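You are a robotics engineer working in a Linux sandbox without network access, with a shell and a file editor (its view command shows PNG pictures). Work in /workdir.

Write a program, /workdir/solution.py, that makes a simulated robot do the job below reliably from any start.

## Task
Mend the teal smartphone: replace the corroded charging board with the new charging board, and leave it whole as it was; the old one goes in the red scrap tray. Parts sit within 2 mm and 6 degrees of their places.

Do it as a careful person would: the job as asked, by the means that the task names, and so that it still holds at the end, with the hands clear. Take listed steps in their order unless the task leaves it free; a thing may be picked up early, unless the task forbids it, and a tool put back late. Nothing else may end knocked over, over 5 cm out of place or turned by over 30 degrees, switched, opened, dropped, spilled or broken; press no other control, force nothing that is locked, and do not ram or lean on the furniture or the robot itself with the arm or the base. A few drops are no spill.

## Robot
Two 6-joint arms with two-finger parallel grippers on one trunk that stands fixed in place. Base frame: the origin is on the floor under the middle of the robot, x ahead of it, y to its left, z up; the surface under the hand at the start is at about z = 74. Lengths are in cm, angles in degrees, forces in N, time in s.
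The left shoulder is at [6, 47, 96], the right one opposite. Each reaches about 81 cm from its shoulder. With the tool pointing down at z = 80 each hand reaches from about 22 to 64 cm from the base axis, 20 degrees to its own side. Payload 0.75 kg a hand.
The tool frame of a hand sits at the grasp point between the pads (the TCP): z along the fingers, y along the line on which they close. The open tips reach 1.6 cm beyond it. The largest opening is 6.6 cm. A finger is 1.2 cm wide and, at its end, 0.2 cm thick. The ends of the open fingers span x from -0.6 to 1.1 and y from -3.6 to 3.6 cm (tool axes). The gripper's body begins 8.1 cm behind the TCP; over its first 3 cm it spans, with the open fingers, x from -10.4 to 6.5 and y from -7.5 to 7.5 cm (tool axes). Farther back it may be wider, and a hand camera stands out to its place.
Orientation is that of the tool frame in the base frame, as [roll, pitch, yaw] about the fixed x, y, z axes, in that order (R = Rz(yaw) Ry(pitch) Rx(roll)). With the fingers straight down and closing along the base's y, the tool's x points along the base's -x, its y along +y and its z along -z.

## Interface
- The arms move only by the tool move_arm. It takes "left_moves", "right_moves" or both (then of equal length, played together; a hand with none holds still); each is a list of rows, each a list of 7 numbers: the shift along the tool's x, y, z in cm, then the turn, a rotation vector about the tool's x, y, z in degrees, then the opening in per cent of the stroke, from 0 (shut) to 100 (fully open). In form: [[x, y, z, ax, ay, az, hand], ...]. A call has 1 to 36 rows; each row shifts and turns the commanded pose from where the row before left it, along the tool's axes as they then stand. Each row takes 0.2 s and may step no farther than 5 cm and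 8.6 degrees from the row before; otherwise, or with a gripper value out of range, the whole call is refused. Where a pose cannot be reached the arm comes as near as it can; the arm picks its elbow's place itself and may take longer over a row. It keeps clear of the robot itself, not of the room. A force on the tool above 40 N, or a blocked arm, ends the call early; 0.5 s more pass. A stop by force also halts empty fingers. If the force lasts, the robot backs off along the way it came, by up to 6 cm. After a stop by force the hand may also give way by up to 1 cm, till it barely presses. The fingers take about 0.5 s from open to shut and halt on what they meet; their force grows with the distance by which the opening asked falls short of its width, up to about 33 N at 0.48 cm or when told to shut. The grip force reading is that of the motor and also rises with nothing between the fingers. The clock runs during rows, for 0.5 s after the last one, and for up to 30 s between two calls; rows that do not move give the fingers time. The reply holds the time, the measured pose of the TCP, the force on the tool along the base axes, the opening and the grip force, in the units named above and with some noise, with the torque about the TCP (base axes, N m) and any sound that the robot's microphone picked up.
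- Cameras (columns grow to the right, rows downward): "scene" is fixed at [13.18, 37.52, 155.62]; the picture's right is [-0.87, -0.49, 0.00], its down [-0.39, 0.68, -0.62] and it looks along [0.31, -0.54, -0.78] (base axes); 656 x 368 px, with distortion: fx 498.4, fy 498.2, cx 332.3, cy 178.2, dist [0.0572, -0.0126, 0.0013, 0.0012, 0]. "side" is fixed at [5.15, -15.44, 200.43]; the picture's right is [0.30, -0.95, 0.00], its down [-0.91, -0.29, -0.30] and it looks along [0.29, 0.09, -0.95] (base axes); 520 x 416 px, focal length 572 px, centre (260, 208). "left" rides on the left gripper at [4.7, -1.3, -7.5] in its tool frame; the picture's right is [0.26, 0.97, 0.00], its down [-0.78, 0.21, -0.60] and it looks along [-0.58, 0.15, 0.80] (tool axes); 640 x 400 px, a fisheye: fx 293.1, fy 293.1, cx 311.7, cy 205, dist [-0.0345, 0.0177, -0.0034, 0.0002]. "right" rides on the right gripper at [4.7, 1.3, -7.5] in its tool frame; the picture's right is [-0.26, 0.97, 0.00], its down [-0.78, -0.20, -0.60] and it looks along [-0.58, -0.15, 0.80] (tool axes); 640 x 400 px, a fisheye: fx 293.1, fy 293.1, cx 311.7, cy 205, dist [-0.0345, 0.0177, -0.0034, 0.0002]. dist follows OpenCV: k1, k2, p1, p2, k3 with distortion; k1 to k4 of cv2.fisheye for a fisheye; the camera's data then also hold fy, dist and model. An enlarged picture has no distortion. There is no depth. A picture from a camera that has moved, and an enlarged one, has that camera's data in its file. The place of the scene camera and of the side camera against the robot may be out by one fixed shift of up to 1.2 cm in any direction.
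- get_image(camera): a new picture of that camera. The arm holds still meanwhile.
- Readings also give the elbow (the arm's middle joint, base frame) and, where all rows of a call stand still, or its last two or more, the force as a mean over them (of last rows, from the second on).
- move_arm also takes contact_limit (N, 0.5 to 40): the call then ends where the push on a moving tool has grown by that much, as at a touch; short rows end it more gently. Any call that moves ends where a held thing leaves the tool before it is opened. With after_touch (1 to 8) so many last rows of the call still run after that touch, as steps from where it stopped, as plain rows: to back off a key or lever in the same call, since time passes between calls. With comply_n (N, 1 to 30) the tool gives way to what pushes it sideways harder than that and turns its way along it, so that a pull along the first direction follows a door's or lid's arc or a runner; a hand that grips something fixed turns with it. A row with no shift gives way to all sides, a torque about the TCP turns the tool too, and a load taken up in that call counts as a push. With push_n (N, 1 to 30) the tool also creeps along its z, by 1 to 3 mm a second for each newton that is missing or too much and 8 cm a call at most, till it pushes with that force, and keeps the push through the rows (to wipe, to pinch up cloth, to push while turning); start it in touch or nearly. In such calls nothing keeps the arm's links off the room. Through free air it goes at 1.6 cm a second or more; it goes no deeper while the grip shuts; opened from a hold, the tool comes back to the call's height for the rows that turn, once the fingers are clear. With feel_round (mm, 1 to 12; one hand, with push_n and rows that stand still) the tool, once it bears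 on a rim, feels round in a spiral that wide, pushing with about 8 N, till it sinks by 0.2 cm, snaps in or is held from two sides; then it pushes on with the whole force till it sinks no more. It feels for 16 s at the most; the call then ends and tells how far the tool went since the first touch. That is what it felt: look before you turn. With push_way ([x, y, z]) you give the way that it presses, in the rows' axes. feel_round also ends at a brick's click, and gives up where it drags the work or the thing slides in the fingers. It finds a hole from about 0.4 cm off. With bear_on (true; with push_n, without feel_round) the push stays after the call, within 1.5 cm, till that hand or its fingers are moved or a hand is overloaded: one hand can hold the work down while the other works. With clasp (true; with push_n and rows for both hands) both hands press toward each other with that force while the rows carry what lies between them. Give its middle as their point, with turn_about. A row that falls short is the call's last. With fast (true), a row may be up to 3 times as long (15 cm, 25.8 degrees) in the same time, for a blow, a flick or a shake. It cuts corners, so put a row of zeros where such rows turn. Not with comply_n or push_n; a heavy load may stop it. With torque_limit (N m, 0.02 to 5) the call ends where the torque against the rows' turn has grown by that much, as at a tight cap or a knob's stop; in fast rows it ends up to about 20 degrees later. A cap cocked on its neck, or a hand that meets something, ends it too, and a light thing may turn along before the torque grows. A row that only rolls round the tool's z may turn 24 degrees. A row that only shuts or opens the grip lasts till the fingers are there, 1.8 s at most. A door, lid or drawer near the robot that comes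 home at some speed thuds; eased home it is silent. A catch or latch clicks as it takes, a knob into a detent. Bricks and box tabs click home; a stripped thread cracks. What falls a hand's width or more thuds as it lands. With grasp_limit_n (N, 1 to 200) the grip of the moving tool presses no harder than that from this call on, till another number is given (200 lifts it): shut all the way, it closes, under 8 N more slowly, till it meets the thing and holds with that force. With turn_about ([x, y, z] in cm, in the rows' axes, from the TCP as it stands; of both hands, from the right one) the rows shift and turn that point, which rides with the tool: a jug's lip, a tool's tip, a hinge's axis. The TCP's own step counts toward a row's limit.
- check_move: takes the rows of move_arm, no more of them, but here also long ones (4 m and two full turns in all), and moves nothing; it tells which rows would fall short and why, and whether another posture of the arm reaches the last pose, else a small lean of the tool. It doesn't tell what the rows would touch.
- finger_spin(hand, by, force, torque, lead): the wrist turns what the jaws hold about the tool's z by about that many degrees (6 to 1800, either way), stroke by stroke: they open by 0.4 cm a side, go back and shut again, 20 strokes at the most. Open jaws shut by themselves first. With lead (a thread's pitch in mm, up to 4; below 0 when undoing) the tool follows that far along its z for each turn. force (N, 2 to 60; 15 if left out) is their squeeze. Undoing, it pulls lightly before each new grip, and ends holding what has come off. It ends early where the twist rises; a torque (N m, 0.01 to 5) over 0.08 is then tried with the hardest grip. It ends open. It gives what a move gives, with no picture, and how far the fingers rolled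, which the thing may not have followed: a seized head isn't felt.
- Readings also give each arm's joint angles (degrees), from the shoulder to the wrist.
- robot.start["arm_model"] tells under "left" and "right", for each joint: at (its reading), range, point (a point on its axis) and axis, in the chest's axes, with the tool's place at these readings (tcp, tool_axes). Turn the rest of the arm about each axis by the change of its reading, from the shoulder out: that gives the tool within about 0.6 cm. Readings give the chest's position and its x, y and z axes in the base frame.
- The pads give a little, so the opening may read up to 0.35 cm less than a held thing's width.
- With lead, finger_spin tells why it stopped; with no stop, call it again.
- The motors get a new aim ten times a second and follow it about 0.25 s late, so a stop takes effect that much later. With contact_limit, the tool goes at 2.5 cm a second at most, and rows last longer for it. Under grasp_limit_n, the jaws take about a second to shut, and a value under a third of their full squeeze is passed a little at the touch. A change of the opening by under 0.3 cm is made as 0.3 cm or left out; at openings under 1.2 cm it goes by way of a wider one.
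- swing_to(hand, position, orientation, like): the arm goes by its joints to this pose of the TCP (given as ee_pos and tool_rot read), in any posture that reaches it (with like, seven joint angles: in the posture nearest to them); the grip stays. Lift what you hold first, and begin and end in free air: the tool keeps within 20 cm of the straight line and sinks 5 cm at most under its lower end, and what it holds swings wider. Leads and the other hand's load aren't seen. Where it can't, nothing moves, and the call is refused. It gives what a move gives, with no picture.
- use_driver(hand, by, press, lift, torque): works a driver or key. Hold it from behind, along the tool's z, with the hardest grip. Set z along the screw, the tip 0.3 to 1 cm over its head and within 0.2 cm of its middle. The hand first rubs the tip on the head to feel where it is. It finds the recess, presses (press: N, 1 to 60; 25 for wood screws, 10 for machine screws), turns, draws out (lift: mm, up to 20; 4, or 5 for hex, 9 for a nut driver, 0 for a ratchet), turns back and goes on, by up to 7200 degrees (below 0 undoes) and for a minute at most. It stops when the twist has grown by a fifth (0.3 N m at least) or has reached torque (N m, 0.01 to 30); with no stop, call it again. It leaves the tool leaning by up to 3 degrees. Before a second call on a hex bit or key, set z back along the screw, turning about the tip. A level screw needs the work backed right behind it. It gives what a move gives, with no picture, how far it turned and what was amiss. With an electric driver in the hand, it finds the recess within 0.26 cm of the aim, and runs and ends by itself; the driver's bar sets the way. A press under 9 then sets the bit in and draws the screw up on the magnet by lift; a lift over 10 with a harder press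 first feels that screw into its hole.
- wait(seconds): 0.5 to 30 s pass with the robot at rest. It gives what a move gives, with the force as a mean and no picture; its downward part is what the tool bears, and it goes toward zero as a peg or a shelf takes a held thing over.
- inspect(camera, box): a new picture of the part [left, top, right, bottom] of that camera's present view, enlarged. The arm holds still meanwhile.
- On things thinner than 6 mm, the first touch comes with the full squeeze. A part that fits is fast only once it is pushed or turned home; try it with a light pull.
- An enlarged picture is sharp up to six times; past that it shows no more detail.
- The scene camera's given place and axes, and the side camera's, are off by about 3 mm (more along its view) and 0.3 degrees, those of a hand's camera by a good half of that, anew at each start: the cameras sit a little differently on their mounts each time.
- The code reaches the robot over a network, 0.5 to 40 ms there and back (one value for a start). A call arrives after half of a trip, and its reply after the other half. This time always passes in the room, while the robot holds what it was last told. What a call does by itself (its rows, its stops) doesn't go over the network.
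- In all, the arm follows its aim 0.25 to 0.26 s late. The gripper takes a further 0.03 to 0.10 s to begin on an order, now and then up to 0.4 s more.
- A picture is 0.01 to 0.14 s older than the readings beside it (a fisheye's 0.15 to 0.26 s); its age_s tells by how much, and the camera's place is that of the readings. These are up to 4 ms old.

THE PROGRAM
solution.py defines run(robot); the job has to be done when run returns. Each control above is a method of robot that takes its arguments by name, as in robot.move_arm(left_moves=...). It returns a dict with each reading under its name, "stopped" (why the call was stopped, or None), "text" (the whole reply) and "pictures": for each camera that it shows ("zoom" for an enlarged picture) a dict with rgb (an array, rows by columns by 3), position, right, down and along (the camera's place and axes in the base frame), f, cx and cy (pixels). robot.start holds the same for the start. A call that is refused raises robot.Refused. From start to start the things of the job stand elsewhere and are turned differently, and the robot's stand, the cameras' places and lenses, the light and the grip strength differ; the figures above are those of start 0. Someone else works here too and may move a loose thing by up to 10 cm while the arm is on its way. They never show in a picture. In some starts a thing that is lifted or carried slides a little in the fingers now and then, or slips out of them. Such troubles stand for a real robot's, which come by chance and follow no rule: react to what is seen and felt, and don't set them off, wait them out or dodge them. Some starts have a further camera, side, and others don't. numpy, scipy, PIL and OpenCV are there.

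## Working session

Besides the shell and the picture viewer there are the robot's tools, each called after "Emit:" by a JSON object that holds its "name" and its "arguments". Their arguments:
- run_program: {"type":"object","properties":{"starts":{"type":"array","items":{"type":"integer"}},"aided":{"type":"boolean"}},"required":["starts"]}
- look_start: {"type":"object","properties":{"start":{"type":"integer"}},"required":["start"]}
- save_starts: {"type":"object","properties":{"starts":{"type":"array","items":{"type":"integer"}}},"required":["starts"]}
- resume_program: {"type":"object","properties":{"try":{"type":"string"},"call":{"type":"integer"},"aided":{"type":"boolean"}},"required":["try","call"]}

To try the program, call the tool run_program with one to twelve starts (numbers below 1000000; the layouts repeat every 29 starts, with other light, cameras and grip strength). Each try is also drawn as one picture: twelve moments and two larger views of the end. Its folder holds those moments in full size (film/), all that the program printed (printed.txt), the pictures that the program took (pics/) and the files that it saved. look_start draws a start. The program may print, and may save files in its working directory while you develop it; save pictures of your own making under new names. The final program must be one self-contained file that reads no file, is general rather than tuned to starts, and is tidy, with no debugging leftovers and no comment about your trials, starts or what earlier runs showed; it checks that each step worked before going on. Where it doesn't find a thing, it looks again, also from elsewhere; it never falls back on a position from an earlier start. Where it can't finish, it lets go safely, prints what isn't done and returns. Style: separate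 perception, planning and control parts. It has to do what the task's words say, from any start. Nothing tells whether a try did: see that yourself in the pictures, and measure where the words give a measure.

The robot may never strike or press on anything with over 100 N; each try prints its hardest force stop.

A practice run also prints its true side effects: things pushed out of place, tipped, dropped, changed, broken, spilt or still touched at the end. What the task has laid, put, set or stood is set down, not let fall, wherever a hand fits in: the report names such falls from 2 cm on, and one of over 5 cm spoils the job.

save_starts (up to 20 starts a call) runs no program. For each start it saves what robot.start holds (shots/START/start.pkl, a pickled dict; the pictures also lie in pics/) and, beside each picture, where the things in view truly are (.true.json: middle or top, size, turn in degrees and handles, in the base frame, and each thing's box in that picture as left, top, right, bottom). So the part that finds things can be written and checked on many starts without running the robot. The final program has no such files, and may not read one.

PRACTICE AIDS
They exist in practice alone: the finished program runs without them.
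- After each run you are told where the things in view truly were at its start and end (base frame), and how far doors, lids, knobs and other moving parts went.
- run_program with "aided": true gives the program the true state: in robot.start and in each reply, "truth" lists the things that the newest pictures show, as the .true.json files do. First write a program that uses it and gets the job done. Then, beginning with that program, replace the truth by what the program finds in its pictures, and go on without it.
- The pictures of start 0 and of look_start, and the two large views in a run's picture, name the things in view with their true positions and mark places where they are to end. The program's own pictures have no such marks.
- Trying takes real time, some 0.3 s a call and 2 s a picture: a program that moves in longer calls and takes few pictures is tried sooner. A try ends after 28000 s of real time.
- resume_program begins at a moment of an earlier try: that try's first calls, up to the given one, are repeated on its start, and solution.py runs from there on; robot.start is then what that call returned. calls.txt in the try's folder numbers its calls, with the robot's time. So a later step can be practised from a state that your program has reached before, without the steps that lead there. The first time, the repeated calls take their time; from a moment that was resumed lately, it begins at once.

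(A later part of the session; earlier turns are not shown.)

```bash
cd /workdir && cat src/d_vision.py
```

```text
# ----------------------------------------------------------------------------- perception

class View:
    """A picture with its lens.  Points are given in the camera's own frame."""

    def __init__(self, picture):
        self.rgb = picture["rgb"]
        self.height, self.width = self.rgb.shape[:2]
        self.focal = np.array([picture["f"], picture.get("fy", picture["f"])], float)
        self.centre = np.array([picture["cx"], picture["cy"]], float) - 0.5
        self.model, self.dist = picture.get("model"), picture.get("dist")
        axes = np.c_[picture["right"], picture["down"], picture["along"]]
        self.pose = pose(picture["position"], Rotation.from_matrix(axes).as_matrix())
        self.smooth = cv2.GaussianBlur(self.rgb.astype(np.float32), (0, 0), 0.8)

    def bend(self, flat):
        k, r2 = self.dist, (flat ** 2).sum(-1, keepdims=True)
        x, y = flat[..., :1], flat[..., 1:]
        skew = np.concatenate([2 * k[2] * x * y + k[3] * (r2 + 2 * x * x),
                               k[2] * (r2 + 2 * y * y) + 2 * k[3] * x * y], -1)
        return flat * (1 + r2 * (k[0] + r2 * (k[1] + r2 * k[4]))) + skew

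    def stretch(self, angle):
        k, a2 = self.dist, angle ** 2
        return 1 + a2 * (k[0] + a2 * (k[1] + a2 * (k[2] + a2 * k[3])))

    def project(self, points):
        if self.model == "fisheye":
            radius = np.linalg.norm(points[..., :2], axis=-1, keepdims=True) + 1e-12
            angle = np.arctan2(radius, points[..., 2:])
            flat = points[..., :2] / radius * angle * self.stretch(angle)
        else:
            flat = points[..., :2] / np.maximum(points[..., 2:], 1e-3)
            if self.model:
                flat = self.bend(np.clip(flat, -1.5, 1.5))
        return flat * self.focal + self.centre

    def rays(self, pixels):
        flat = (pixels - self.centre) / self.focal
        if self.model == "fisheye":
            angle = radius = np.linalg.norm(flat, axis=-1, keepdims=True) + 1e-12
            for _ in range(5):
                angle = radius / self.stretch(angle)
            return np.concatenate([flat / radius * np.sin(angle), np.cos(angle)], -1)
        ideal = flat
        for _ in range(5 if self.model else 0):
            ideal = ideal + flat - self.bend(ideal)
        rays = np.concatenate([ideal, np.ones_like(ideal[..., :1])], -1)
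        return rays / np.linalg.norm(rays, axis=-1, keepdims=True)

    def holds(self, pixels, margin=3):
        inside = (pixels > margin).all(-1) & (pixels < [self.width - 1 - margin, self.height - 1 - margin]).all(-1)
        if self.model == "fisheye":
            inside &= np.linalg.norm((pixels - self.centre) / self.focal, axis=-1) < 1.0
        return inside

    def sample(self, pixels):
        grid = pixels.astype(np.float32).reshape(len(pixels), -1, 2)
        values = cv2.remap(self.smooth, grid[..., 0], grid[..., 1], cv2.INTER_LINEAR, borderMode=cv2.BORDER_REPLICATE)
        return values.reshape(*pixels.shape[:-1], 3)


def enlarge(robot, camera, lens, points, least):
    """A new, enlarged picture of a square that holds these points, given in the camera's frame, as far as it can."""
    pixels = np.clip(lens.project(points), 0, [lens.width, lens.height])
    half = np.clip(np.ptp(pixels, axis=0).max() / 2 + 8, least / 2, lens.height / 2)
    middle = np.clip((pixels.min(0) + pixels.max(0)) / 2, half, [lens.width - half, lens.height - half])
    return View(robot.inspect(camera=camera, box=[int(v) for v in np.r_[middle - half, middle + half]])["pictures"]["zoom"])


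def cast(scene, rays):
    """Depth, colour and index of the body that each camera ray meets first in a list of (body, pose)."""
    depth, colour, which = np.full(len(rays), np.inf), np.tile(BENCH_GREY, (len(rays), 1)), np.full(len(rays), -1)
    for index, (body, place) in enumerate(scene):
        back = inverse(place)
        d, c = body.cast(back[:3, 3], rays @ back[:3, :3].T)
        nearer = d < depth
        depth[nearer], colour[nearer], which[nearer] = d[nearer], c[nearer], index
    return depth, colour, which


def tone(colour):
    return np.log(colour + 18.0)


class Edges:
    """The visible edge points of some bodies in one view, with the edge strength across each of them."""

    STRIDE = 0.5

    def __init__(self, view, scene, targets, frame, reach, limit=900, vague=()):
        self.view = view
        points = np.concatenate([apply(scene[i][1], scene[i][0].points) for i in targets])
        tangents = np.concatenate([scene[i][0].tangents @ scene[i][1][:3, :3].T for i in targets])
        pixels = view.project(points)
        keep = np.flatnonzero(view.holds(pixels, 5) & (points[:, 2] > 1))
        keep = keep[np.random.default_rng(0).permutation(len(keep))[:3 * limit]]
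        points, tangents, pixels = points[keep], tangents[keep], pixels[keep]
        self.index = keep  # DEV
        along = view.project(points + 0.01 * tangents) - pixels
        normals = along[:, ::-1] * [1, -1] / (np.linalg.norm(along, axis=1, keepdims=True) + 1e-12)
        offsets = np.array([0, -1.3, 1.3, -5.0, 5.0])
        probes = pixels[None] + offsets[:, None, None] * normals[None]
        depth, colour, which = cast(scene, view.rays(probes.reshape(-1, 2)))
        depth, colour, which = depth.reshape(5, -1), colour.reshape(5, -1, 3), which.reshape(5, -1)
        distance = np.linalg.norm(points, axis=1)
        contrast = tone(colour[2]) - tone(colour[1])
        good = (depth[0] > distance - 0.01) & ~np.isin(which, vague).any(0)
        good &= np.linalg.norm(contrast, axis=1) > 0.55
        keep = np.flatnonzero(good)[:limit]
        self.points = apply(inverse(frame), points[keep])
        self.index = self.index[keep]  # DEV
        self.pixels, self.normals = pixels[keep], normals[keep]
        self.scale = view.focal[0] / np.median(distance[keep]) if len(keep) else 1.0
        self.count = len(keep)
        self.span = int(np.ceil((reach * self.scale + 2) / self.STRIDE))
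        if self.count:
            self.measure(contrast[keep])

    def measure(self, contrast):
        steps = np.arange(-self.span - 3, self.span + 4) * self.STRIDE
        sideways = self.normals[:, None, ::-1] * [1, -1]
        line = self.pixels[:, None] + steps[None, :, None] * self.normals[:, None]
        values = sum(self.view.sample(line + k * sideways) for k in (-1.5, 0, 1.5)) / 3
        size = np.linalg.norm(contrast, axis=1)[:, None]
        way = (contrast / size)[:, None]
        change = tone(values[:, 6:]) - tone(values[:, :-6])
        match = (change * way).sum(2)
        stray = np.linalg.norm(change - match[..., None] * way, axis=2)
        self.strength = np.tanh(np.maximum(match - 0.6 * stray, 0) / (0.45 * np.minimum(size, 1.6)))
        self.slope = ((values[:, 5:-1] - values[:, 1:-5]) * np.sign(way)).sum(2)

    def shifts(self, frame):
        """How far each point has moved across its edge, in pixels, with the bodies at this pose."""
        return ((self.view.project(apply(frame, self.points)) - self.pixels) * self.normals).sum(1)

    def jacobian(self, frame):
        base = self.shifts(frame)
        return base, np.stack([(self.shifts(frame @ nudge(d * 1e-3)) - base) * 1e3 for d in np.eye(6)], 1)

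    def nearest(self, shifts, window):
        """For each point the best edge near its present shift: its place in pixels, and its strength."""
        rows = np.arange(self.count)
        steps = np.arange(-self.span, self.span + 1) * self.STRIDE
        weighted = self.strength * np.exp(-0.5 * ((steps - shifts[:, None]) / window) ** 2)
        index = np.clip(weighted.argmax(1), 1, 2 * self.span - 1)
        strength = self.strength[rows, index]
        for _ in range(3):
            around = np.stack([self.slope[rows, index + k] for k in (0, -1, 1)])
            index = np.clip(index + np.array([0, -1, 1])[around.argmax(0)], 1, 2 * self.span - 1)
        a, b, c = (self.slope[rows, index + k] for k in (-1, 0, 1))
        fine = np.clip(0.5 * (a - c) / np.minimum(a - 2 * b + c, -1e-6), -0.6, 0.6)
        return steps[index] + fine * self.STRIDE, strength


class Fit:
    """The motion that brings some bodies to where a view shows them, and the share of their edges found there."""

    def __init__(self, motion, support=0.0, count=0):
        self.motion, self.support, self.count = motion, support, count


def sweep(edges, frame, reach, twist, depth):
    """The best shift and turn in the frame's own plane, and shift along the line of sight, out of a grid."""
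    cell = max(reach / 10, 1.0 / edges.scale)
    line = np.arange(-int(reach / cell), int(reach / cell) + 1) * cell
    grid = np.stack(np.meshgrid(line, line), -1).reshape(-1, 2)
    radius, distance = np.linalg.norm(edges.points[:, :2], axis=1).max(), np.linalg.norm(frame[:3, 3])
    turns = int(min(8, np.radians(twist) * radius / cell + 0.5))
    layers = int(min(2, depth / distance * radius / cell + 0.5))
    rows = np.arange(min(edges.count, 300))
    strength = maximum_filter1d(edges.strength[rows], max(1, int(cell * edges.scale / edges.STRIDE)), axis=1)
    moved = grid @ edges.jacobian(frame)[1][rows, :2].T
    best, best_score = frame, -1.0
    for layer in np.arange(-layers, layers + 1) / max(layers, 1):
        for share in np.arange(-turns, turns + 1) / max(turns, 1):
            lifted = pose(frame[:3, 3] * layer * depth / distance) @ frame
            shifts = edges.shifts(lifted @ pose(yaw=share * twist))[rows] + moved
            index = np.clip((shifts / edges.STRIDE + edges.span + 0.5).astype(int), 0, 2 * edges.span)
            score = strength[rows, index].sum(1)
            score *= 1 - 0.08 * (grid ** 2).sum(1) / reach ** 2 - 0.04 * share ** 2 - 0.03 * layer ** 2
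            if score.max() > best_score:
                best, best_score = lifted @ pose([*grid[score.argmax()], 0], yaw=share * twist), score.max()
    return best


def polish(edges, frame, prior, spread, windows):
    """Robust least squares on the edge distances, with the pose held to its prior by the given spread."""
    stiffness = np.diag(1.0 / np.asarray(spread, float) ** 2)
    for window in windows:
        shifts, jacobian = edges.jacobian(frame)
        places, strength = edges.nearest(shifts, window)
        misses = places - shifts
        weights = strength * np.exp(-0.5 * (misses / window) ** 2) * (strength > 0.2) / (4.0 * window) ** 2
        normal = stiffness + jacobian.T @ (jacobian * weights[:, None])
        pull = jacobian.T @ (weights * misses) - stiffness @ step_of(inverse(prior) @ frame)
        frame = frame @ nudge(np.linalg.solve(normal, pull))
    return frame, float(np.mean((np.abs(misses) < max(1.5, 0.025 * edges.scale)) & (strength > 0.3)))


def fit(view, movers, others, vague, pivot, spread, reach=0.3, twist=0.0):
    """Match some bodies to a view.  All bodies come as (body, pose), in the frame in which the view has its pose.

    The others and the vague ones hide what lies behind them, and no edge next to a vague one is used.
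    The spread (three shifts, three turns) says how far the movers may be off, along and about the pivot's axes.
    """
    camera = inverse(view.pose)
    prior = frame = camera @ pivot
    still = [(body, camera @ place) for body, place in [*others, *vague]]
    unsure = len(movers) + len(others) + np.arange(len(vague))
    depth, stages = min(spread[2], reach), []
    while reach > 0.22:
        stages.append((reach, twist, depth))
        reach, twist, depth = reach / 4, twist / 4, depth / 2
    for reach, twist, depth in [*stages, (0.12, 0, 0), (0.04, 0, 0)]:
        scene = [(body, frame @ inverse(pivot) @ place) for body, place in movers] + still
        edges = Edges(view, scene, range(len(movers)), frame, 1.6 * reach + 0.05 * twist, vague=unsure)
        if edges.count < 8:
            return Fit(np.eye(4))
        if reach > 0.22:
            frame = sweep(edges, frame, reach, twist, depth)
        widest = max(1.5, (0.15 if reach > 0.22 else 0.3) * reach * edges.scale)
        frame, support = polish(edges, frame, prior, spread, np.geomspace(widest, max(1.0, widest / 3), 5))
    return Fit(rigid(view.pose @ frame @ inverse(pivot)), support, edges.count)


def from_above(view, height, middle, radius, cell):
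    """The tones of a square on a level plane, as a view shows them, and where it shows them."""
    line = np.arange(-int(radius / cell), int(radius / cell) + 1) * cell
    grid = np.stack([*np.meshgrid(middle[0] + line, middle[1] + line), np.full((len(line),) * 2, height)], -1)
    points = apply(inverse(view.pose), grid)
    pixels = view.project(points)
    seen = view.holds(pixels) & (points[..., 2] > 0.4 * np.linalg.norm(points, axis=-1))
    return tone(view.sample(pixels)), seen


def likely_places(view, body, lift, middle, radius, count=4, yaws=None):
    """Level poses, the likeliest first, at which a body raised by lift looks like a patch of the view."""
    size = body.high[:2] - body.low[:2]
    cell = max(0.1, np.sqrt(size.prod()) / 28)
    x, y = (np.arange(-n, n + 1) * cell for n in (size / 2 / cell + 3).astype(int))
    rays = np.stack([*np.meshgrid(x, y), np.full((len(y), len(x)), -500.0)], -1).reshape(-1, 3)
    rays /= np.linalg.norm(rays, axis=1, keepdims=True)
    colours = cast([(body, pose(-body.middle - [0, 0, 500]))], rays)[1].reshape(len(y), len(x), 3)
    pattern = cv2.GaussianBlur(tone(colours).astype(np.float32), (0, 0), 0.8)
    pattern -= pattern.mean((0, 1))
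    tones, seen = from_above(view, 0.75 * body.high[2] + 0.25 * body.low[2] + lift, middle, 1.42 * radius + size.max() / 2, cell)
    if not seen.any():
        return []
    tones[~seen] = np.median(tones[seen], 0)
    tones = cv2.GaussianBlur(tones, (0, 0), 0.6)
    centre, found = (len(tones) - 1) / 2, []
    step = 10 if size.max() < 6 else 6
    for yaw in np.arange(0, 360, step) if yaws is None else yaws:
        turned = cv2.warpAffine(tones, cv2.getRotationMatrix2D((centre, centre), float(yaw), 1), tones.shape[:2],
                                borderMode=cv2.BORDER_REPLICATE)
        spread = (cv2.blur(turned ** 2, (len(x), len(y))) - cv2.blur(turned, (len(x), len(y))) ** 2).sum(2)
        match = sum(cv2.filter2D(turned[..., k], -1, pattern[..., k]) for k in range(3)) / (len(x) * len(y))
        score = 2 * match / (spread + pattern.var((0, 1)).sum())
        for row, column in np.argwhere((score == cv2.dilate(score, np.ones((9, 9)))) & (score > 0.2)):
            offset = turn([0, 0, yaw])[:2, :2] @ (np.array([column, row]) - centre) * cell
            if np.abs(offset).max() < radius:
                found.append((score[row, column], middle[:2] + offset, yaw))
    places = []
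    for _, spot, yaw in sorted(found, key=lambda entry: -entry[0]):
        if len(places) < count and all(np.linalg.norm(spot - other) > 0.4 * size.min() or abs(wrap(yaw - turned)) > 50
                                       for other, turned in places):
            places.append((spot, yaw))
    return [pose([*spot, lift], yaw=yaw) @ pose([*-body.middle[:2], 0]) for spot, yaw in places]


def likeness(view, body, place, others=(), vague=()):
    """How well the colours on and round a body agree with a view, from -1 to 1."""
    x, y = (np.linspace(body.low[k] - 0.3, body.high[k] + 0.3, 70) for k in (0, 1))
    camera = inverse(view.pose)
    grid = np.stack([*np.meshgrid(x, y), np.full((70, 70), body.high[2])], -1).reshape(-1, 3)
    pixels = view.project(apply(camera @ place, grid))
    _, colours, which = cast([(b, camera @ p) for b, p in [(body, place), *others, *vague]], view.rays(pixels))
    seen = view.holds(pixels) & (which <= len(others))
    if (seen & (which == 0)).sum() < 400:
        return 0.0
    drawn, shown = (tones - tones.mean(0) for tones in (tone(colours[seen]), tone(view.sample(pixels))[seen]))
    return float(2 * (drawn * shown).sum() / ((drawn ** 2).sum() + (shown ** 2).sum()))


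def half_turned(body, place):
    return place @ pose(body.middle, yaw=180) @ pose(-body.middle)


def bare_bench(view, middle, radius, cell):
    """Which cells of a square about the holder this view shows as empty bench top."""
    tones, seen = from_above(view, BENCH, middle, radius, cell)
    tones = cv2.GaussianBlur(tones, (0, 0), 1.0)
    steep = np.sqrt(sum((np.gradient(tones, cell, axis=k) ** 2).sum(2) for k in (0, 1)))
    colourless = np.ptp(tones - np.median(tones[seen], 0), axis=2) < 0.25 if seen.any() else seen
    count, labels = cv2.connectedComponents((seen & colourless & (steep < 0.12)).astype(np.uint8), connectivity=4)
    line = (np.arange(len(tones)) - len(tones) // 2) * cell
    outside = np.maximum(np.abs(line + middle[0])[None] - HOLDER.high[0], np.abs(line + middle[1])[:, None] - HOLDER.high[1])
    ring = (outside > 0) & (outside < 6) & (labels > 0)
    free = np.zeros(seen.shape, bool)
    if ring.sum() * cell ** 2 > 10:
        brightness = tones[ring].sum(1)
        usual = np.median(tones[ring][brightness >= np.median(brightness)], 0)
        for label in np.flatnonzero(np.bincount(labels.ravel())[1:] * cell ** 2 > 15) + 1:
            difference = np.median(tones[labels == label], 0) - usual
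            if np.ptp(difference) < 0.08 and abs(difference.mean()) < 0.3:
                free |= labels == label
    return free


def marks_on_bench(view, scene, middle, radius, cell=0.1):
    """The points of a square of the bench top that a view shows past the scene, and which of them look unlike it."""
    tones, seen = from_above(view, BENCH, middle, radius, cell)
    line = (np.arange(len(tones)) - len(tones) // 2) * cell
    points = np.stack([*np.meshgrid(middle[0] + line, middle[1] + line), np.full(seen.shape, BENCH)], -1)
    seen &= cv2.erode(in_sight(view.pose, scene, points.reshape(-1, 3)).reshape(seen.shape).astype(np.uint8),
                      np.ones((13, 13))) > 0
    if seen.sum() < 100:
        return np.zeros((0, 3)), np.zeros(0, bool)
    difference = tones[seen] - np.percentile(tones[seen], 60, axis=0)
    return points[seen], (np.ptp(difference, axis=1) > 0.2) | (np.abs(difference.mean(1)) > 0.6)


def in_sight(camera, scene, points):
    """Which points no body of the scene hides from a camera at this pose."""
    rays = points - camera[:3, 3]
    distance = np.linalg.norm(rays, axis=1)
    depth = cast([(body, pose(-camera[:3, 3]) @ place) for body, place in scene], rays / distance[:, None])[0]
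    return depth > distance


def find_holder(pictures):
    """The holder's pose in the base frame, and the fixed cameras' views in the holder's frame."""
    body, found = PHONE_IN_HOLDER, []
    for name, picture in pictures.items():
        view, fixed, best = View(picture), name not in ("left", "right"), (0.0, None)
        slack = 0.5 if fixed else 3.0
        for place in likely_places(view, body, 75.4, np.array([42.0, 0.0]), 30, count=2):
            result = fit(view, [(body, place)], [], [], place, [1.5, 1.5, 0.6 * slack, slack, slack, 5], 2.0, 5)
            for option in (result.motion @ place, half_turned(body, result.motion @ place)):
                score = likeness(view, body, option) * result.support
                if score > best[0]:
                    best = score, option
        if best[0] > 0.15:
            found.append((best[0] + 0.5 * fixed, best[1], view if fixed else None))
    if not found:
        raise Trouble("the phone in its holder is not to be seen")
    holder = max(found, key=lambda entry: entry[0])[1]
    views = []
    for _, place, view in found:
        if view and np.linalg.norm((place - holder)[:3, 3]) < 3:
            view.pose = inverse(pose(place[:3, 3], yaw=yaw_of(holder))) @ view.pose
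            views.append(view)
    return pose(holder[:3, 3], yaw=yaw_of(holder)), views
```

```bash
cd /workdir && cat src/f_kin.py src/g_arm.py
```

```text
# ----------------------------------------------------------------------------- control

class Chain:
    """The kinematics of one arm, in the base frame."""

    LIVE = [0, 1, 3, 4, 5, 6]

    def __init__(self, start, side):
        model = start["arm_model"][side]
        chest = np.array(start["chest position"]).round(1)
        self.zero = np.array(model["at"])[self.LIVE]
        self.range = np.array(model["range"])[self.LIVE]
        self.points = np.array(model["point"])[self.LIVE] + chest
        self.axes = np.array(model["axis"])[self.LIVE]
        self.axes /= np.linalg.norm(self.axes, axis=1, keepdims=True)
        self.tool = pose(model["tcp"] + chest, Rotation.from_matrix(np.transpose(model["tool_axes"])).as_matrix())
        self.shoulder, self.wrist = self.points[1], apply(inverse(self.tool), self.points[4])

    def forward(self, joints):
        """The tool's pose and its Jacobian, per degree."""
        carried, axes, points = np.eye(4), [], []
        for axis, point, rotation in zip(self.axes, self.points, turn(self.axes * (joints - self.zero)[:, None])):
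            axes.append(carried[:3, :3] @ axis)
            points.append(apply(carried, point))
            carried = carried @ pose(point - rotation @ point, rotation)
        tool = carried @ self.tool
        return tool, np.c_[np.radians(np.cross(axes, tool[:3, 3] - np.array(points))), axes].T

    def solve(self, tool, joints):
        for _ in range(80):
            now, jacobian = self.forward(joints)
            step = np.linalg.solve(jacobian.T @ jacobian + 1e-5 * np.eye(6), jacobian.T @ miss(tool, now))
            joints = joints + step * min(1.0, 15 / (np.abs(step).max() + 1e-12))
            if np.abs(step).max() < 1e-4:
                break
        return joints

    def posture(self, tool):
        """The joint angles for a tool pose, found from the posture at the start."""
        heading = tool[:3, 3] - self.shoulder, self.tool[:3, 3] - self.shoulder
        guess = self.zero.copy()
        guess[0] += wrap(np.degrees(np.arctan2(*heading[0][1::-1]) - np.arctan2(*heading[1][1::-1]))) * self.axes[0, 2]
        guess[5] += yaw_of(tool @ inverse(self.forward(guess)[0])) * np.sign(self.axes[5, 2])
        joints = self.solve(tool, guess)
        joints[5] = self.range[5].mean() + wrap(joints[5] - self.range[5].mean())
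        return joints

    def stretch(self, tool):
        """How far the wrist is from the shoulder with the tool at this pose."""
        return np.linalg.norm(apply(tool, self.wrist) - self.shoulder)

    def room(self, tool):
        """How much nearer to the trunk the gripper may still come from this pose."""
        return apply(tool, self.wrist / 2)[0] - 23.6 - min(1.7, 3.4 * abs(tool[0, 1]))


def miss(goal, now):
    """The shift and the turn, along the outer axes, that lead from one pose to another."""
    return np.r_[goal[:3, 3] - now[:3, 3], turn_of(goal[:3, :3] @ now[:3, :3].T)]


class Arm:
    """One soft arm.  Its joints stick within a band about their aim, so each aim is led by that band."""

    BAND, WIDENING = np.array([0.17, 1.19, 0.3, 0.08, 0.24, 0.12]), np.array([0, 0.012, -0.011, 0, 0, 0])
    SAG, SAGGING = np.array([0, -0.6, 0, 0, 0, 0]), np.array([0, -0.025, 0, 0, 0, 0])
    TOLERANCE = np.array([0.03, 0.03, 0.08, 0.8, 0.8, 0.5])
    RELUCTANCE = np.array([3.0, 2.0, 1.5, 0.4, 0.5, 0.3])

    def __init__(self, robot, side):
        self.robot, self.side, self.chain = robot, side, Chain(robot.start, side)
        self.opening, self.offset, self.snaps = 100.0, np.zeros(6), 0
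        self.note(robot.start)
        self.aim = self.tool.copy()

    def note(self, reply):
        """Take over the readings of a reply."""
        side = self.side
        rotation = Rotation.from_euler("xyz", reply[side + "_tool_rot"], degrees=True).as_matrix()
        self.tool = pose(reply[side + "_ee_pos"], rotation)
        self.joints = self.chain.solve(self.tool, np.array(reply[side + "_joint angles"])[Chain.LIVE])
        self.gap, self.force = reply[side + "_finger_gap"], np.array(reply[side + "_force"])
        self.stopped = reply.get("stopped")
        self.snaps += any(line.startswith("heard") and ("snap" in line or "click" in line)
                          for line in reply.get("text", "").split("\n"))

    def send(self, aims, rest=0, **options):
        """Run through these joint aims, one row for each."""
        rows = []
        for joints in aims:
            target = self.chain.forward(joints)[0]
            step = step_of(inverse(self.aim) @ target)
            for left in range(int(max(np.linalg.norm(step[:3]) / 4.5, np.linalg.norm(step[3:]) / 8) + 1), 0, -1):
                step = (step_of(inverse(self.aim) @ target) / left).round(2)
                self.aim = self.aim @ nudge(step)
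                rows.append([*map(float, step), self.opening])
        rows += [[0.0] * 6 + [self.opening]] * rest
        for first in range(0, len(rows), 36):
            reply = self.robot.move_arm(**{self.side + "_moves": rows[first:first + 36]}, **options)
            self.note(reply)
            if self.stopped:
                self.aim = self.tool.copy()
                return
            if "out of reach" in reply["text"]:
                self.stopped = "the pose is out of its reach"
                self.aim = self.chain.forward(self.joints + self.lead(self.joints, np.sign(aims[-1] - self.joints)))[0]
                return

    def lead(self, joints, way):
        """How far the aims must lie beyond the joints to move them a given way; that grows with the arm's reach."""
        reach = np.linalg.norm((apply(self.chain.forward(joints)[0], self.chain.wrist) - self.chain.shoulder)[:2])
        return self.offset + self.SAG + self.SAGGING * (reach - 44) + (self.BAND + self.WIDENING * (reach - 44)) * way

    def follow(self, path, rest=0, learn=0.5, **options):
        """Move through a list of joint positions."""
        ways = np.tanh(np.diff([self.joints, *path], axis=0) / 0.06)
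        self.send([joints + self.lead(joints, way) for joints, way in zip(path, ways)], rest, **options)
        if not self.stopped:
            self.offset = np.clip(self.offset + learn * np.clip(path[-1] - self.joints, -0.8, 0.8), -1.5, 1.5)

    def line(self, goal, pace):
        """Joint positions along the straight way to a tool pose."""
        joints, end = self.joints, self.chain.posture(goal)
        count = int(max(np.linalg.norm(miss(goal, self.tool)[:3]) / pace, np.abs(end - joints)[3:].max() / 7.5) + 1)
        path = []
        for share in np.arange(1, count + 1) / count:
            between = self.chain.forward(self.joints + share * (end - self.joints))[0]
            between[:3, 3] = self.tool[:3, 3] + share * (goal[:3, 3] - self.tool[:3, 3])
            joints = self.chain.solve(between, joints)
            path.append(joints)
        return path

    def stand_aside(self):
        """Go to a pose high on the arm's own side, out of the way of the other arm and of the cameras."""
        self.opening = 100.0
        self.follow(self.line(pose(self.chain.shoulder * [1, 0.8, 1] + [30, 0, 0], attitude()), 4.0), rest=2)

    def near(self, goal, point):
        """Joints close to the present ones that put a point of the tool where it is at the goal pose."""
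        joints = self.joints.copy()
        for _ in range(3):
            tool, jacobian = self.chain.forward(joints)
            jacobian[:3] += np.radians(np.cross(jacobian[3:].T, tool[:3, :3] @ point)).T
            error = miss(goal @ pose(point), tool @ pose(point))
            joints += np.linalg.lstsq(np.r_[jacobian / self.TOLERANCE[:, None], np.diag(self.RELUCTANCE)],
                                      np.r_[error / self.TOLERANCE, self.RELUCTANCE * (self.joints - joints)],
                                      rcond=None)[0]
        return joints
```

```bash
cd /workdir && cat src/h_hand.py src/i_bench.py
```

```text
TIP = pose([0.4, 0, 1.59])
STROKE = 6.6
SINK, BEAR = np.array([0, 1, 0, 0, 0, 0]), np.array([0, 1, 0.35, 0, 0, 0])


def attitude(yaw=0.0, lean=0.0):
    """Fingers down and closing across the given heading, with their tips leaning toward it."""
    return turn([0, 0, yaw]) @ turn([0, -lean, 0]) @ np.diag([-1.0, 1.0, -1.0])


def raised(place, height):
    return pose([0, 0, height]) @ place


class Hand:
    """An arm with its fingers and its camera.  It is steered by the pose of its finger tips in the holder's frame."""

    def __init__(self, arm, holder):
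        self.robot, self.side, self.arm = arm.robot, arm.side, arm
        self.lens = View(arm.robot.start["pictures"][arm.side])
        self.nominal = inverse(self.arm.chain.tool) @ self.lens.pose
        self.mount, self.base = self.nominal.copy(), inverse(holder)
        self.shift, self.skew = np.zeros(3), np.eye(3)
        self.anchored, self.squeeze = False, 200

    @property
    def tip(self):
        read = self.base @ self.arm.tool @ TIP
        return pose(read[:3, 3] + self.shift, self.skew @ read[:3, :3])

    @property
    def camera(self):
        return self.tip @ inverse(TIP) @ self.mount

    @property
    def lowest(self):
        """The height of the lower corner of the finger tips."""
        return self.tip[2, 3] - 0.5 * abs(self.tip[2, 0])

    def fingers(self):
        return [(FINGERS[sign], self.tip @ inverse(TIP) @ pose([0, sign * self.arm.gap / 2, 0])) for sign in (-1, 1)]

    def tool_for(self, tip):
        return inverse(self.base) @ pose(tip[:3, 3] - self.shift, self.skew.T @ tip[:3, :3]) @ inverse(TIP)

    def correct(self, motion):
        """Take into account that the fixed things appear moved by this much."""
        true, tip = inverse(motion) @ self.tip, self.tip
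        self.shift = self.shift + true[:3, 3] - tip[:3, 3]
        self.skew = turn(turn_of(true[:3, :3] @ tip[:3, :3].T @ self.skew))

    def distance(self, point):
        """How far a point is from the shoulder, on the level."""
        return np.linalg.norm((point - apply(self.base, self.arm.chain.shoulder))[:2])

    def stretch(self, tip):
        """How far the arm has to reach for a pose; infinite if it would meet the trunk or a joint's end."""
        chain, tool = self.arm.chain, self.tool_for(tip)
        stretch = chain.stretch(tool)
        if stretch > 60 or chain.room(tool) < 0:
            return stretch if stretch > 60 else np.inf
        joints = chain.posture(tool)
        return stretch if ((joints > chain.range[:, 0] + 4) & (joints < chain.range[:, 1] - 4)).all() else np.inf

    def look(self, points=None, least=110):
        """A picture, enlarged so that it holds these points if any are given."""
        if points is None:
            view = View(self.robot.get_image(camera=self.side)["pictures"][self.side])
        else:
            view = enlarge(self.robot, self.side, self.lens, apply(inverse(self.camera), points), least)
        self.arm.tool = rigid(view.pose @ inverse(self.nominal))
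        view.pose = self.camera
        return view

    def calibrate(self):
        """Find how the camera sits on the hand, from a picture of the open fingers."""
        view = self.look(np.concatenate([apply(place, body.corners[:4]) for body, place in self.fingers()]), 280)
        result = fit(view, self.fingers(), [], [], self.tip, [0.2, 0.2, 0.2, 0.2, 0.2, 0.2], reach=0.35)
        if result.support > 0.6:
            self.mount = inverse(result.motion @ self.tip @ inverse(TIP)) @ self.camera
        return result.support > 0.6

    def check(self):
        if self.arm.stopped:
            raise Trouble(f"the {self.side} arm stopped: {self.arm.stopped}")

    def grip(self, opening, squeeze=200):
        self.arm.opening = float(np.clip(100 * opening / STROKE, 0, 100))
        self.arm.send([], rest=2, **({} if squeeze == self.squeeze else {"grasp_limit_n": squeeze}))
        self.squeeze = squeeze

    def go(self, tip, pace=3.0, **options):
        self.arm.follow(self.arm.line(self.tool_for(tip), pace), **options)
        self.check()

    def rise(self, height, pace=1.0, **options):
        self.go(raised(self.tip, height), pace, **{"learn": 0.0, **options})

    def travel(self, tip, floor):
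        """Go to a pose in free air, no lower than the floor on the way, and come to rest for a picture."""
        far = np.linalg.norm((tip - self.tip)[:2, 3]) > 1.5
        if far and self.tip[2, 3] < floor - 0.4:
            self.rise(floor - self.tip[2, 3])
        if far and tip[2, 3] < floor - 0.3:
            self.go(raised(tip, floor - tip[2, 3]))
            self.go(tip, pace=1.0, rest=1)
        else:
            self.go(tip, rest=2)

    def step(self, tip, point=(0, 0, 0), **options):
        """One small move that puts a point, given in the frame of the tips, where it is at this pose."""
        joints = self.arm.near(self.tool_for(tip), apply(TIP, point))
        self.arm.follow([(joints + self.arm.joints) / 2, joints], **options)
        self.check()

    def touch(self):
        """Sink till something bears the hand.  Only the shoulder is moved, so the tips do not slide once in touch."""
        for _ in range(5):
            joints = self.arm.joints
            self.arm.follow([joints + angle * SINK for angle in (0.33, 0.66, 1.0)], learn=0.0)
            self.check()
            if (self.arm.joints - joints) @ SINK < 0.4:
                return
        raise Trouble(f"the {self.side} hand feels nothing under it")

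    def ease(self):
        """Take the weight off what the hand rests on, so that the fingers can slide on it."""
        self.arm.send([self.arm.joints + self.arm.lead(self.arm.joints, -0.7 * SINK)], rest=1)
        self.check()

    def bear(self, force):
        """Push ever harder on what the hand rests on, till it snaps or the force is reached."""
        arm, snaps = self.arm, self.arm.snaps
        start = arm.joints + arm.lead(arm.joints, SINK)
        for angle in np.arange(1.5, 6.0, 0.6):
            arm.send([start + angle * BEAR], rest=2)
            log("bear", angle, self)  # DEV
            if arm.stopped or arm.snaps > snaps or arm.force[2] > force:
                break

    def settle(self, tip, points, across, upright, tries=4):
        """Step toward a pose till the readings put these points within the given distances of their goals."""
        for _ in range(tries):
            self.step(tip, np.mean(points, 0), rest=1)
            errors = apply(self.tip, points) - apply(tip, points)
            if np.linalg.norm(errors[:, :2], axis=1).max() < across and abs(errors[:, 2].mean()) < upright:
                break


# ----------------------------------------------------------------------------- what lies on the bench

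class Thing:
    """A body with its pose in the holder's frame, or with the hand that holds it."""

    def __init__(self, name, body, place=None, two_sided=False):
        self.name, self.body, self.place, self.two_sided = name, body, place, two_sided
        self.hand, self.in_hand, self.seated, self.lost = None, None, place is not None, False

    @property
    def pose(self):
        return self.hand.tip @ self.in_hand if self.hand else self.place

    @property
    def middle(self):
        return apply(self.pose, self.body.middle)

    @property
    def wide(self):
        """Whether its size in a picture tells how far away it is."""
        return self.body.high[1] - self.body.low[1] > 3

    def corners(self, margin=0.0):
        low, high = self.body.low - [margin, margin, 0], self.body.high + [margin, margin, 0]
        return np.stack(np.meshgrid(*zip(low, high)), -1).reshape(-1, 3)

    def base(self):
        return self.corners()[::2]

    def move(self, motion):
        if self.hand:
            self.in_hand = rigid(inverse(self.hand.tip) @ motion @ self.pose)
        else:
            self.place = rigid(motion @ self.place)


class Part(Thing):
    """A part of the phone; its body is drawn where it sits in the phone.

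    The finger tips take it at grip, heading yaw, where it is width wide and leaves them play to open in the phone.
    Outside the phone they go down till they stand at the level of its sole.
    It is let go hover above its seat, and then pushed home at the points listed in presses.
    """

    def __init__(self, name, body, grip, yaw, width, play, hover, presses=(), sole=None, squeeze=200, **options):
        super().__init__(name, body, **{"place": np.eye(4), **options})
        self.grip, self.yaw, self.width, self.play = np.array(grip, float), yaw, width, play
        self.hover, self.presses, self.squeeze = hover, presses, squeeze
        self.sole, self.lean = body.low[2] if sole is None else sole, 0

    def hold(self, lean):
        """The pose of the finger tips on the part."""
        slant = np.sin(np.radians(lean))
        return pose(self.grip + turn([0, 0, self.yaw]) @ [0.4 * slant, 0, 0.5 * abs(slant)], attitude(self.yaw, lean))

    @property
    def over_holder(self):
        return bool((np.abs(self.middle[:2]) < HOLDER.high[:2] + 1).all())


class Bench:
    """The things of the job, and how pictures tell where they are."""

    def __init__(self):
        on_board = dict(grip=(-5.2, -2.02, 0.5), yaw=0, width=0.73, play=0.77, hover=0.3, sole=0.45)
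        self.old = Part("corroded board", OLD_BOARD, **on_board)
        self.new = Part("new board", NEW_BOARD, **on_board, place=None)
        self.stack = [
            Part("link cable", CABLE, (2.65, -0.8, 0.5), 0, 1.4, 0.8, 0.25, [(-1, -0.8, 0.38)], two_sided=True),
            Part("battery", BATTERY, (-0.9, 0, 0.66), 0, 4.4, 0.8, 0.3),
            Part("loudspeaker", SPEAKER, (-5, 1.55, 0.75), 0, 1.5, 0.7, 0.25, two_sided=True),
            Part("connector guard", GUARD, (-5, -0.55, 0.88), -90, 1.7, 0.6, 0.2, [(-5, -0.55, 1.2)], two_sided=True),
            Part("charging coil", COIL, (-0.8, 0, 0.78), 0, 5.0, 0.8, 0.5, squeeze=12, two_sided=True),
            Part("back cover", COVER, (-1.5, 0, 0.65), 0, 5.8, 0.8, 0.4, [(0, 0, 1.38)])]
        self.holder, self.frame = Thing("holder", HOLDER, np.eye(4)), Thing("frame", FRAME, np.eye(4))
        self.tray, self.pad = Thing("scrap tray", TRAY, two_sided=True), Thing("pad", PAD)
        self.holder.seated = False
        self.things = [self.holder, self.frame, self.old, self.new, *self.stack, self.tray, self.pad]

    def phone(self):
        return [thing for thing in self.things if thing.seated]

    def known(self):
        return [thing for thing in self.things if thing.pose is not None and not thing.lost]

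    def held_by(self, hand):
        return next((thing for thing in self.things if thing.hand is hand), None)

    def surroundings(self, hand, movers=()):
        """The other things as two lists of (body, pose): those whose outline is sure, and the rest."""
        rest = [thing for thing in self.known() if thing not in movers]
        loose = [thing for thing in rest if isinstance(thing, Part) and not thing.seated and (thing.hand or thing.over_holder)]
        return ([(thing.body, thing.pose) for thing in rest if thing not in loose],
                [(thing.body, thing.pose) for thing in loose] + (hand.fingers() if hand else []))

    def match(self, hand, view, movers, pivot, spread, reach, twist):
        return fit(view, [(thing.body, thing.pose) for thing in movers], *self.surroundings(hand, movers),
                   pivot, spread, reach, twist)

    def anchor(self, hand, view, reach):
        """Correct the hand's pose by where a view shows the holder, and the phone's by its play in the holder."""
        pivot = pose([*np.clip(hand.tip[:2, 3], -5, 5), 0.3])
        for reach in (reach, 2.5 * reach):
            result = self.match(hand, view, [self.holder, *self.phone()], pivot,
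                                [reach, reach, reach, 3, 3, 3], reach, 3 * min(reach, 2))
            if result.support > 0.45 and result.count > 120:
                break
        else:
            return False
        hand.correct(result.motion)
        view.pose = hand.camera
        result = self.match(hand, view, [self.holder], pivot, [0.05, 0.05, 0.05, 0.5, 0.5, 0.5], 0.15, 0)
        if result.support > 0.6 and result.count > 150:
            hand.correct(result.motion)
            view.pose = hand.camera
        result = self.match(hand, view, self.phone(), self.frame.place, [0.05, 0.05, 0.001, 0.01, 0.01, 0.3], 0.15, 0)
        if result.support > 0.55 and result.count > 80:
            for thing in self.phone():
                thing.move(result.motion)
        return True

    def measure(self, hand, view, thing, reach, twist, rise, tilt):
        """Correct a thing's pose by a view.  It may be off by reach and twist, and up or down by rise and tilt."""
        if not thing.wide:
            rise, tilt = 0.005, min(tilt, 0.3)
        pivot = thing.pose @ pose(thing.body.middle)
        result = self.match(hand, view, [thing], pivot, [reach, reach, rise, tilt, tilt, max(twist, 1)], reach, twist)
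        found = result.support > 0.5 and result.count >= 16
        if found:
            thing.move(result.motion)
        return found

    def resembles(self, hand, view, thing):
        return likeness(view, thing.body, thing.pose, *self.surroundings(hand, [thing]))

    def identify(self, hand, view, thing, lifts, middle, radius):
        """How well a view shows a thing at best, and at what pose; its last known place is not used."""
        others, vague = self.surroundings(hand, [thing])
        reach = float(np.clip(0.15 * np.linalg.norm((thing.body.high - thing.body.low)[:2]), 0.5, 2))
        spread = [reach, reach, 0.3, 1.0, 1.0, 6] if thing.wide else [reach, reach, 0.02, 0.3, 0.3, 6]
        heading = 0.0 if thing.place is None else yaw_of(thing.place)
        best = 0.0, None
        for lift in lifts:
            for place in likely_places(view, thing.body, lift, middle, radius):
                result = fit(view, [(thing.body, place)], others, vague, place @ pose(thing.body.middle), spread, reach, 6)
                options = sorted([result.motion @ place, half_turned(thing.body, result.motion @ place)],
                                 key=lambda option: abs(wrap(yaw_of(option) - heading)))
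                for option in options[:1] if thing.two_sided else options:
                    score = likeness(view, thing.body, option, others, vague) * min(1.0, result.support / 0.65)
                    if score > best[0]:
                        best = score, option
        return best
```

```bash
cd /workdir && cat src/j_plan.py src/l_repair.py
```

```text
# ----------------------------------------------------------------------------- planning

REACH = 57.0
LEANS = (0, 5, -5, 10, -10, 15, -15, 20, -20, 25, -25, 30, -30)


def easiest_lean(hand, tips):
    """The least lean with which a hand reaches all the poses tips(lean), and by how much it then overreaches."""
    best = 0, np.inf
    for lean in LEANS:
        if best[1] <= (0.3 if abs(lean) <= 20 else 2.0):
            break
        excess = max((hand.stretch(tip) for tip in tips(lean)), default=0) - REACH
        if excess < best[1] - 0.3:
            best = lean, excess
    return best


def lean_for(hand, part, places):
    return easiest_lean(hand, lambda lean: [place @ part.hold(lean) for place in places])


def vantage(hand, point, height, rotation=attitude()):
    """A pose in reach from which the camera looks down on a point, or on the bench as near to it as can be."""
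    tip = pose([*point[:2], height], rotation)
    chain = hand.arm.chain
    for _ in range(40):
        tip[:3, 3] += hand.base[:3, 0] * max(0.0, 0.5 - chain.room(hand.tool_for(tip)))
        if chain.stretch(hand.tool_for(tip)) < REACH:
            break
        toward = (apply(hand.base, chain.shoulder) - tip[:3, 3]) * [1, 1, 0]
        tip[:3, 3] += toward / np.linalg.norm(toward)
    return tip


def grid_over(outline):
    """Points on the bench top that fill a rectangle."""
    along, across = (share.reshape(-1, 1) for share in np.meshgrid(*[np.linspace(0, 1, 12)] * 2))
    points = outline[0] + along * (outline[1] - outline[0]) + across * (outline[3] - outline[0])
    return np.c_[points, np.full(len(points), BENCH)]


def sidelong(hand, part, tip, outline):
    """A pose near a given one from which the camera sees most of a rectangle on the bench, past the held part."""
    points, best = grid_over(outline), (-np.inf, tip)
    for back in (-4, -2, 0, 2, 4):
        for side in (-8, -5, 0, 5, 8):
            option = pose(turn([0, 0, yaw_of(tip) + 180]) @ [back, side, 0]) @ tip
            motion = option @ inverse(hand.tip)
            camera = motion @ hand.camera
            scene = [(body, motion @ place) for body, place in [(part.body, part.pose), *hand.fingers()]]
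            seen = in_sight(camera, scene, points) & hand.lens.holds(hand.lens.project(apply(inverse(camera), points)))
            score = seen.mean() - 0.01 * np.hypot(back, side)
            if score > best[0] and hand.stretch(option) < REACH + 1:
                best = score, option
    return best[1]


def footprint(part, place, margin):
    """The outline, on the bench, of a part with the fingers opened on it."""
    fingers = apply(part.hold(0), [(x, y * (part.width / 2 + 0.8), 0) for x in (-0.6, 0.6) for y in (-1, 1)])
    points = np.r_[part.corners(), fingers]
    (x0, y0), (x1, y1) = points.min(0)[:2] - margin, points.max(0)[:2] + margin
    return apply(place, [(x0, y0, 0), (x1, y0, 0), (x1, y1, 0), (x0, y1, 0)])[:, :2]


def on_bench(part, spot, yaw, level=BENCH):
    return pose([*spot, level], yaw=yaw) @ pose(-np.r_[part.body.middle[:2], part.body.low[2]])


class FreeSpace:
    """A map of the bench top that was seen to be bare, with the places set aside for parts."""

    RADIUS, CELL = 36.0, 0.25

    def __init__(self):
        self.line = np.arange(-int(self.RADIUS / self.CELL), int(self.RADIUS / self.CELL) + 1) * self.CELL
        self.bare = np.zeros((len(self.line),) * 2, bool)
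        self.spots = {}

    def add(self, view):
        self.bare |= bare_bench(view, np.zeros(2), self.RADIUS, self.CELL)

    def block(self, points):
        """Note that something lies on these points."""
        marks = np.zeros(self.bare.shape, np.uint8)
        for point in points:
            cv2.circle(marks, np.rint(point[:2] / self.CELL + len(marks) // 2).astype(int).tolist(), 4, 1, -1)
        self.bare &= marks == 0

    def paint(self, mask, outline, origin, value):
        cv2.fillConvexPoly(mask, cv2.convexHull(np.rint(outline / self.CELL + origin).astype(np.int32)), value)

    def without(self, part, things):
        """The cells that a part may cover."""
        free = cv2.erode(self.bare.astype(np.uint8), np.ones((3, 3)), borderValue=0)
        outlines = [footprint(other, place, 0.3) for other, place in self.spots.items() if other is not part]
        outlines += [apply(thing.pose, thing.corners(1.0))[:, :2] for thing in things
                     if thing is not part and not thing.hand]
        for outline in outlines:
            self.paint(free, outline, len(free) // 2, 0)
        return free

    def find(self, part, things, reachers, near, margin):
        """A pose on the bare bench for a part, close to a point and in reach of each (hand, lean)."""
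        taken, options = 1.0 - self.without(part, things).astype(np.float32), []
        spots = np.stack(np.meshgrid(self.line, self.line), -1)
        for yaw in (0, 90, -90):
            place, stamp = on_bench(part, (0, 0), yaw), np.zeros((81, 81), np.uint8)
            self.paint(stamp, footprint(part, place, margin), 40, 1)
            cost = np.linalg.norm(spots - near[:2], axis=2) + abs(yaw + part.yaw) / 15
            cost[cv2.filter2D(taken, -1, stamp.astype(np.float32), borderType=cv2.BORDER_REPLICATE) > 0.5] = np.inf
            for hand, lean in reachers:
                chain, tool = hand.arm.chain, hand.tool_for(place @ part.hold(lean))
                offset = hand.base[:3, :3] @ (apply(tool, chain.wrist) - chain.shoulder)
                stretch = np.hypot(np.linalg.norm(spots + offset[:2], axis=2), offset[2])
                room = chain.room(tool) + spots @ hand.base[:2, 0]
                cost += 4 * np.maximum(stretch - (REACH - 2), 0) + np.maximum(2 - room, 0)
                cost[(stretch > REACH + 1) | (stretch < 28) | (room < 0.2)] = np.inf
            place = on_bench(part, spots.reshape(-1, 2)[cost.argmin()], yaw)
            if all(hand.stretch(place @ part.hold(lean)) < np.inf for hand, lean in reachers):
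                options.append((cost.min(), place))
        cost, place = min(options, key=lambda option: option[0], default=(np.inf, None))
        return place if cost < np.inf else None


def tray_plan(tray, part, hands):
    """The hand, the place in the tray and the lean of the fingers with which a part is best laid there."""
    fingers = [(x, y, -2.6) for x in (-1.3, 1.3) for y in np.array([-1, 1]) * (part.width / 2 + 2.0)]
    options = []
    for x, y, yaw in itertools.product(np.arange(-4, 4.1), np.arange(-2, 2.1), range(-90, 91, 30)):
        place = on_bench(part, apply(tray.place, [x, y, 0])[:2], yaw, BENCH + 0.4)
        for lean in range(0, 41, 10):
            tip = place @ part.hold(lean)
            outline = apply(inverse(tray.place), np.r_[apply(place, part.base()), apply(tip, fingers)])
            if (np.abs(outline[:, :2]) < TRAY.high[:2] - 0.9).all():
                for hand in hands:
                    excess = max(hand.arm.chain.stretch(hand.tool_for(raised(tip, 2))) - REACH, 0)
                    cost = 0.5 * np.hypot(x, y) + abs(yaw) / 60 + (lean / 10) ** 2 + 5 * excess + 8 * (hand is not hands[0])
                    options.append((cost, hand, place, lean))
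    for _, hand, place, lean in sorted(options, key=lambda option: option[0]):
        if hand.stretch(place @ part.hold(lean)) < REACH + 2:
            return hand, place, lean
    raise Trouble("the scrap tray is out of reach")


class Repair(Handling):
    """The steps of the job.  Each goes on from the state that it finds, so it can be tried again."""

    def steps(self):
        bench = self.bench
        return ([("look over the bench", self.survey, ())]
                + [(f"take out the {part.name}", self.take_out, (part,)) for part in bench.stack[::-1]]
                + [("put the corroded board in the scrap tray", self.scrap, (bench.old,))]
                + [(f"fit the {part.name}", self.install, (part,)) for part in [bench.new, *bench.stack]])

    def survey(self):
        bench = self.bench
        for arm in self.arms:
            arm.stand_aside()
        holder, views = find_holder({name: self.robot.get_image(camera=name)["pictures"][name]
                                     for name in self.robot.start["pictures"]})
        self.hands = sorted((Hand(arm, holder) for arm in self.arms), key=lambda hand: hand.distance(np.zeros(3)))
        main = self.active = self.hands[0]
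        views = [self.orient(main), *views]
        for view in views:
            self.space.add(view)
        for thing, lifts in ((bench.tray, [0.0]), (bench.new, [-0.6])):
            score, thing.place = max((bench.identify(main, view, thing, lifts, np.zeros(2), 26) for view in views),
                                     key=lambda entry: entry[0])
            log("survey", thing.name, score, thing.place)  # DEV
            if score < 0.55:
                self.search(thing, thing.middle if score > 0.35 else np.zeros(2))
        bench.pad.place = bench.new.place.copy()
        self.hands.sort(key=lambda hand: hand.distance(np.zeros(3)) + 0.15 * hand.distance(bench.new.middle))
        self.reserve_spots()

    def reserve_spots(self):
        bench, main = self.bench, self.hands[0]
        if lean_for(main, bench.new, [bench.new.place])[1] > 0.5 or tray_plan(bench.tray, bench.old, self.hands)[0] is not main:
            self.reserve(bench.new, [(hand, 15) for hand in self.hands])
        for part in sorted(bench.stack, key=lambda part: -np.prod((part.body.high - part.body.low)[:2])):
            self.reserve(part, [(main, lean_for(main, part, [part.place])[0])])

    def reserve(self, part, reachers):
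        """Set a place on the bench aside for a part, if there is one that the (hand, lean) pairs reach."""
        self.space.spots.pop(part, None)
        for margin in (0.5, 0.1):
            place = self.space.find(part, self.bench.known(), reachers, np.array([-10.0, 0.0]), margin)
            if place is not None:
                self.space.spots[part] = place
                log("spot", part.name, apply(place, part.body.middle), yaw_of(place), [lean for _, lean in reachers])  # DEV
                return place
        return None

    def spot_for(self, part, reachers):
        """A place on the bench for a part, if need be at the cost of those set aside for others."""
        if self.reserve(part, reachers) is None:
            self.space.spots.clear()
            if self.reserve(part, reachers) is None:
                raise Trouble(f"there is no room on the bench for the {part.name}")
        return self.space.spots[part]

    def park(self, part, others=()):
        """Set a held part down on the bare bench, where its own hand and the other (hand, lean) pairs reach it."""
        hand, reachers = part.hand, [(part.hand, part.lean), *others]
        place = self.space.spots.get(part)
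        for attempt in range(6):
            if attempt or place is None or any(one.stretch(place @ part.hold(lean)) > REACH + 1 for one, lean in reachers):
                place = self.spot_for(part, reachers)
            if self.spot_is_clear(hand, part, place):
                if self.set_down(part, place):
                    return
                self.space.block(grid_over(footprint(part, place, 0)))
        raise Trouble(f"no bare place is to be found for the {part.name}")

    def bring(self, part, hand, goals):
        """Get a part into a hand that is to take it to these poses; the other hand passes it over if need be."""
        if part.lost:
            self.search(part, part.middle)
        if not part.hand:
            lean, excess = lean_for(hand, part, [part.place, *goals])
            other = next(other for other in self.hands if other is not hand)
            first, other_excess = lean_for(other, part, [part.place])
            if min(excess, other_excess) > 4:
                raise Trouble(f"the {part.name} lies out of reach")
            self.pick(*((hand, part, lean) if excess <= max(0.5, other_excess) else (other, part, first)))
        if part.hand is not hand or any(hand.stretch(goal @ part.hold(part.lean)) > REACH + 2 for goal in goals):
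            self.park(part, [(hand, max(15, lean_for(hand, part, goals)[0]))])
            self.pick(hand, part, lean_for(hand, part, [part.place, *goals])[0])

    def take_out(self, part):
        if part.lost:
            self.search(part, part.middle)
        if part.hand or part.over_holder:
            self.bring(part, self.hands[0], [])
            self.park(part)

    def scrap(self, part):
        bench, tray = self.bench, self.bench.tray
        if tray.lost:
            self.search(tray, tray.middle)
        hand, place, lean = tray_plan(tray, part, self.hands)
        if bench.new in self.space.spots:
            self.space.spots[part] = self.space.spots[bench.new]
        self.bring(part, hand, [])
        self.space.spots.pop(part, None)
        tip = self.tip_for(part, place, lean - part.lean)
        tip[2, 3] = self.cruise(part)
        hand.travel(tip, tip[2, 3])
        view = hand.look(apply(tray.place, tray.corners(1.0)))
        if not bench.measure(hand, view, tray, 1.5, 8, 0.3, 1.0) or bench.resembles(hand, view, tray) < 0.3:
            tray.lost = True
            raise Trouble("the scrap tray is not where it was")
        tray.place = pose([*tray.place[:2, 3], 0], yaw=yaw_of(tray.place))
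        _, place, lean = tray_plan(tray, part, [hand])
        if not self.set_down(part, place, lean - part.lean):
            raise Trouble("the corroded board does not come down on the tray's floor")

    def install(self, part):
        hand = self.hands[0]
        if not part.seated:
            self.bring(part, hand, [self.bench.frame.place])
            self.space.spots.pop(part, None)
            self.seat(part)
            if not self.is_seated(hand, part):
                raise Trouble(f"the {part.name} did not drop into its seat")
        if part.presses:
            clicked = any(self.press(hand, part, point) for point in part.presses)
            if not self.is_seated(hand, part) or not clicked:
                raise Trouble(f"the {part.name} did not click home")

    # ---- when a step goes wrong

    def attempt(self, step, *arguments):
        for left in range(TRIES, 0, -1):
            try:
                return step(*arguments)
            except Trouble as trouble:
                log("TROUBLE", trouble)  # DEV
                if left == 1:
                    raise
                self.recover()

    def recover(self):
        """Bring the working hand to a safe height, and note whether it has lost what it held."""
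        hand = self.active
        if hand is None:
            return
        part = self.bench.held_by(hand)
        if part and not self.grips(hand, part):
            part.place, part.hand, part.lost = part.pose, None, True
            part = None
        hand.arm.stopped = None
        if not part and hand.arm.gap > 0.3 and hand.arm.opening == 0:
            hand.grip(hand.arm.gap + 0.8)
        hand.rise(max(0.0, self.cruise(part) - hand.tip[2, 3]), pace=0.4)

    def finish(self):
        """Set down what is still held, and take the hands clear."""
        hand = self.active
        if hand is None:
            return
        for action in (self.recover, self.unload, lambda: self.retire(hand)):
            try:
                action()
            except (Trouble, self.robot.Refused) as trouble:
                print(f"While letting go: {trouble}.")

    def unload(self):
        hand = self.active
        part = self.bench.held_by(hand)
        if part:
            try:
                self.park(part)
            except Trouble:
                if part.hand:
                    hand.touch()
                    self.let_go(hand, part, part.width + part.play)


TRIES = 3
```

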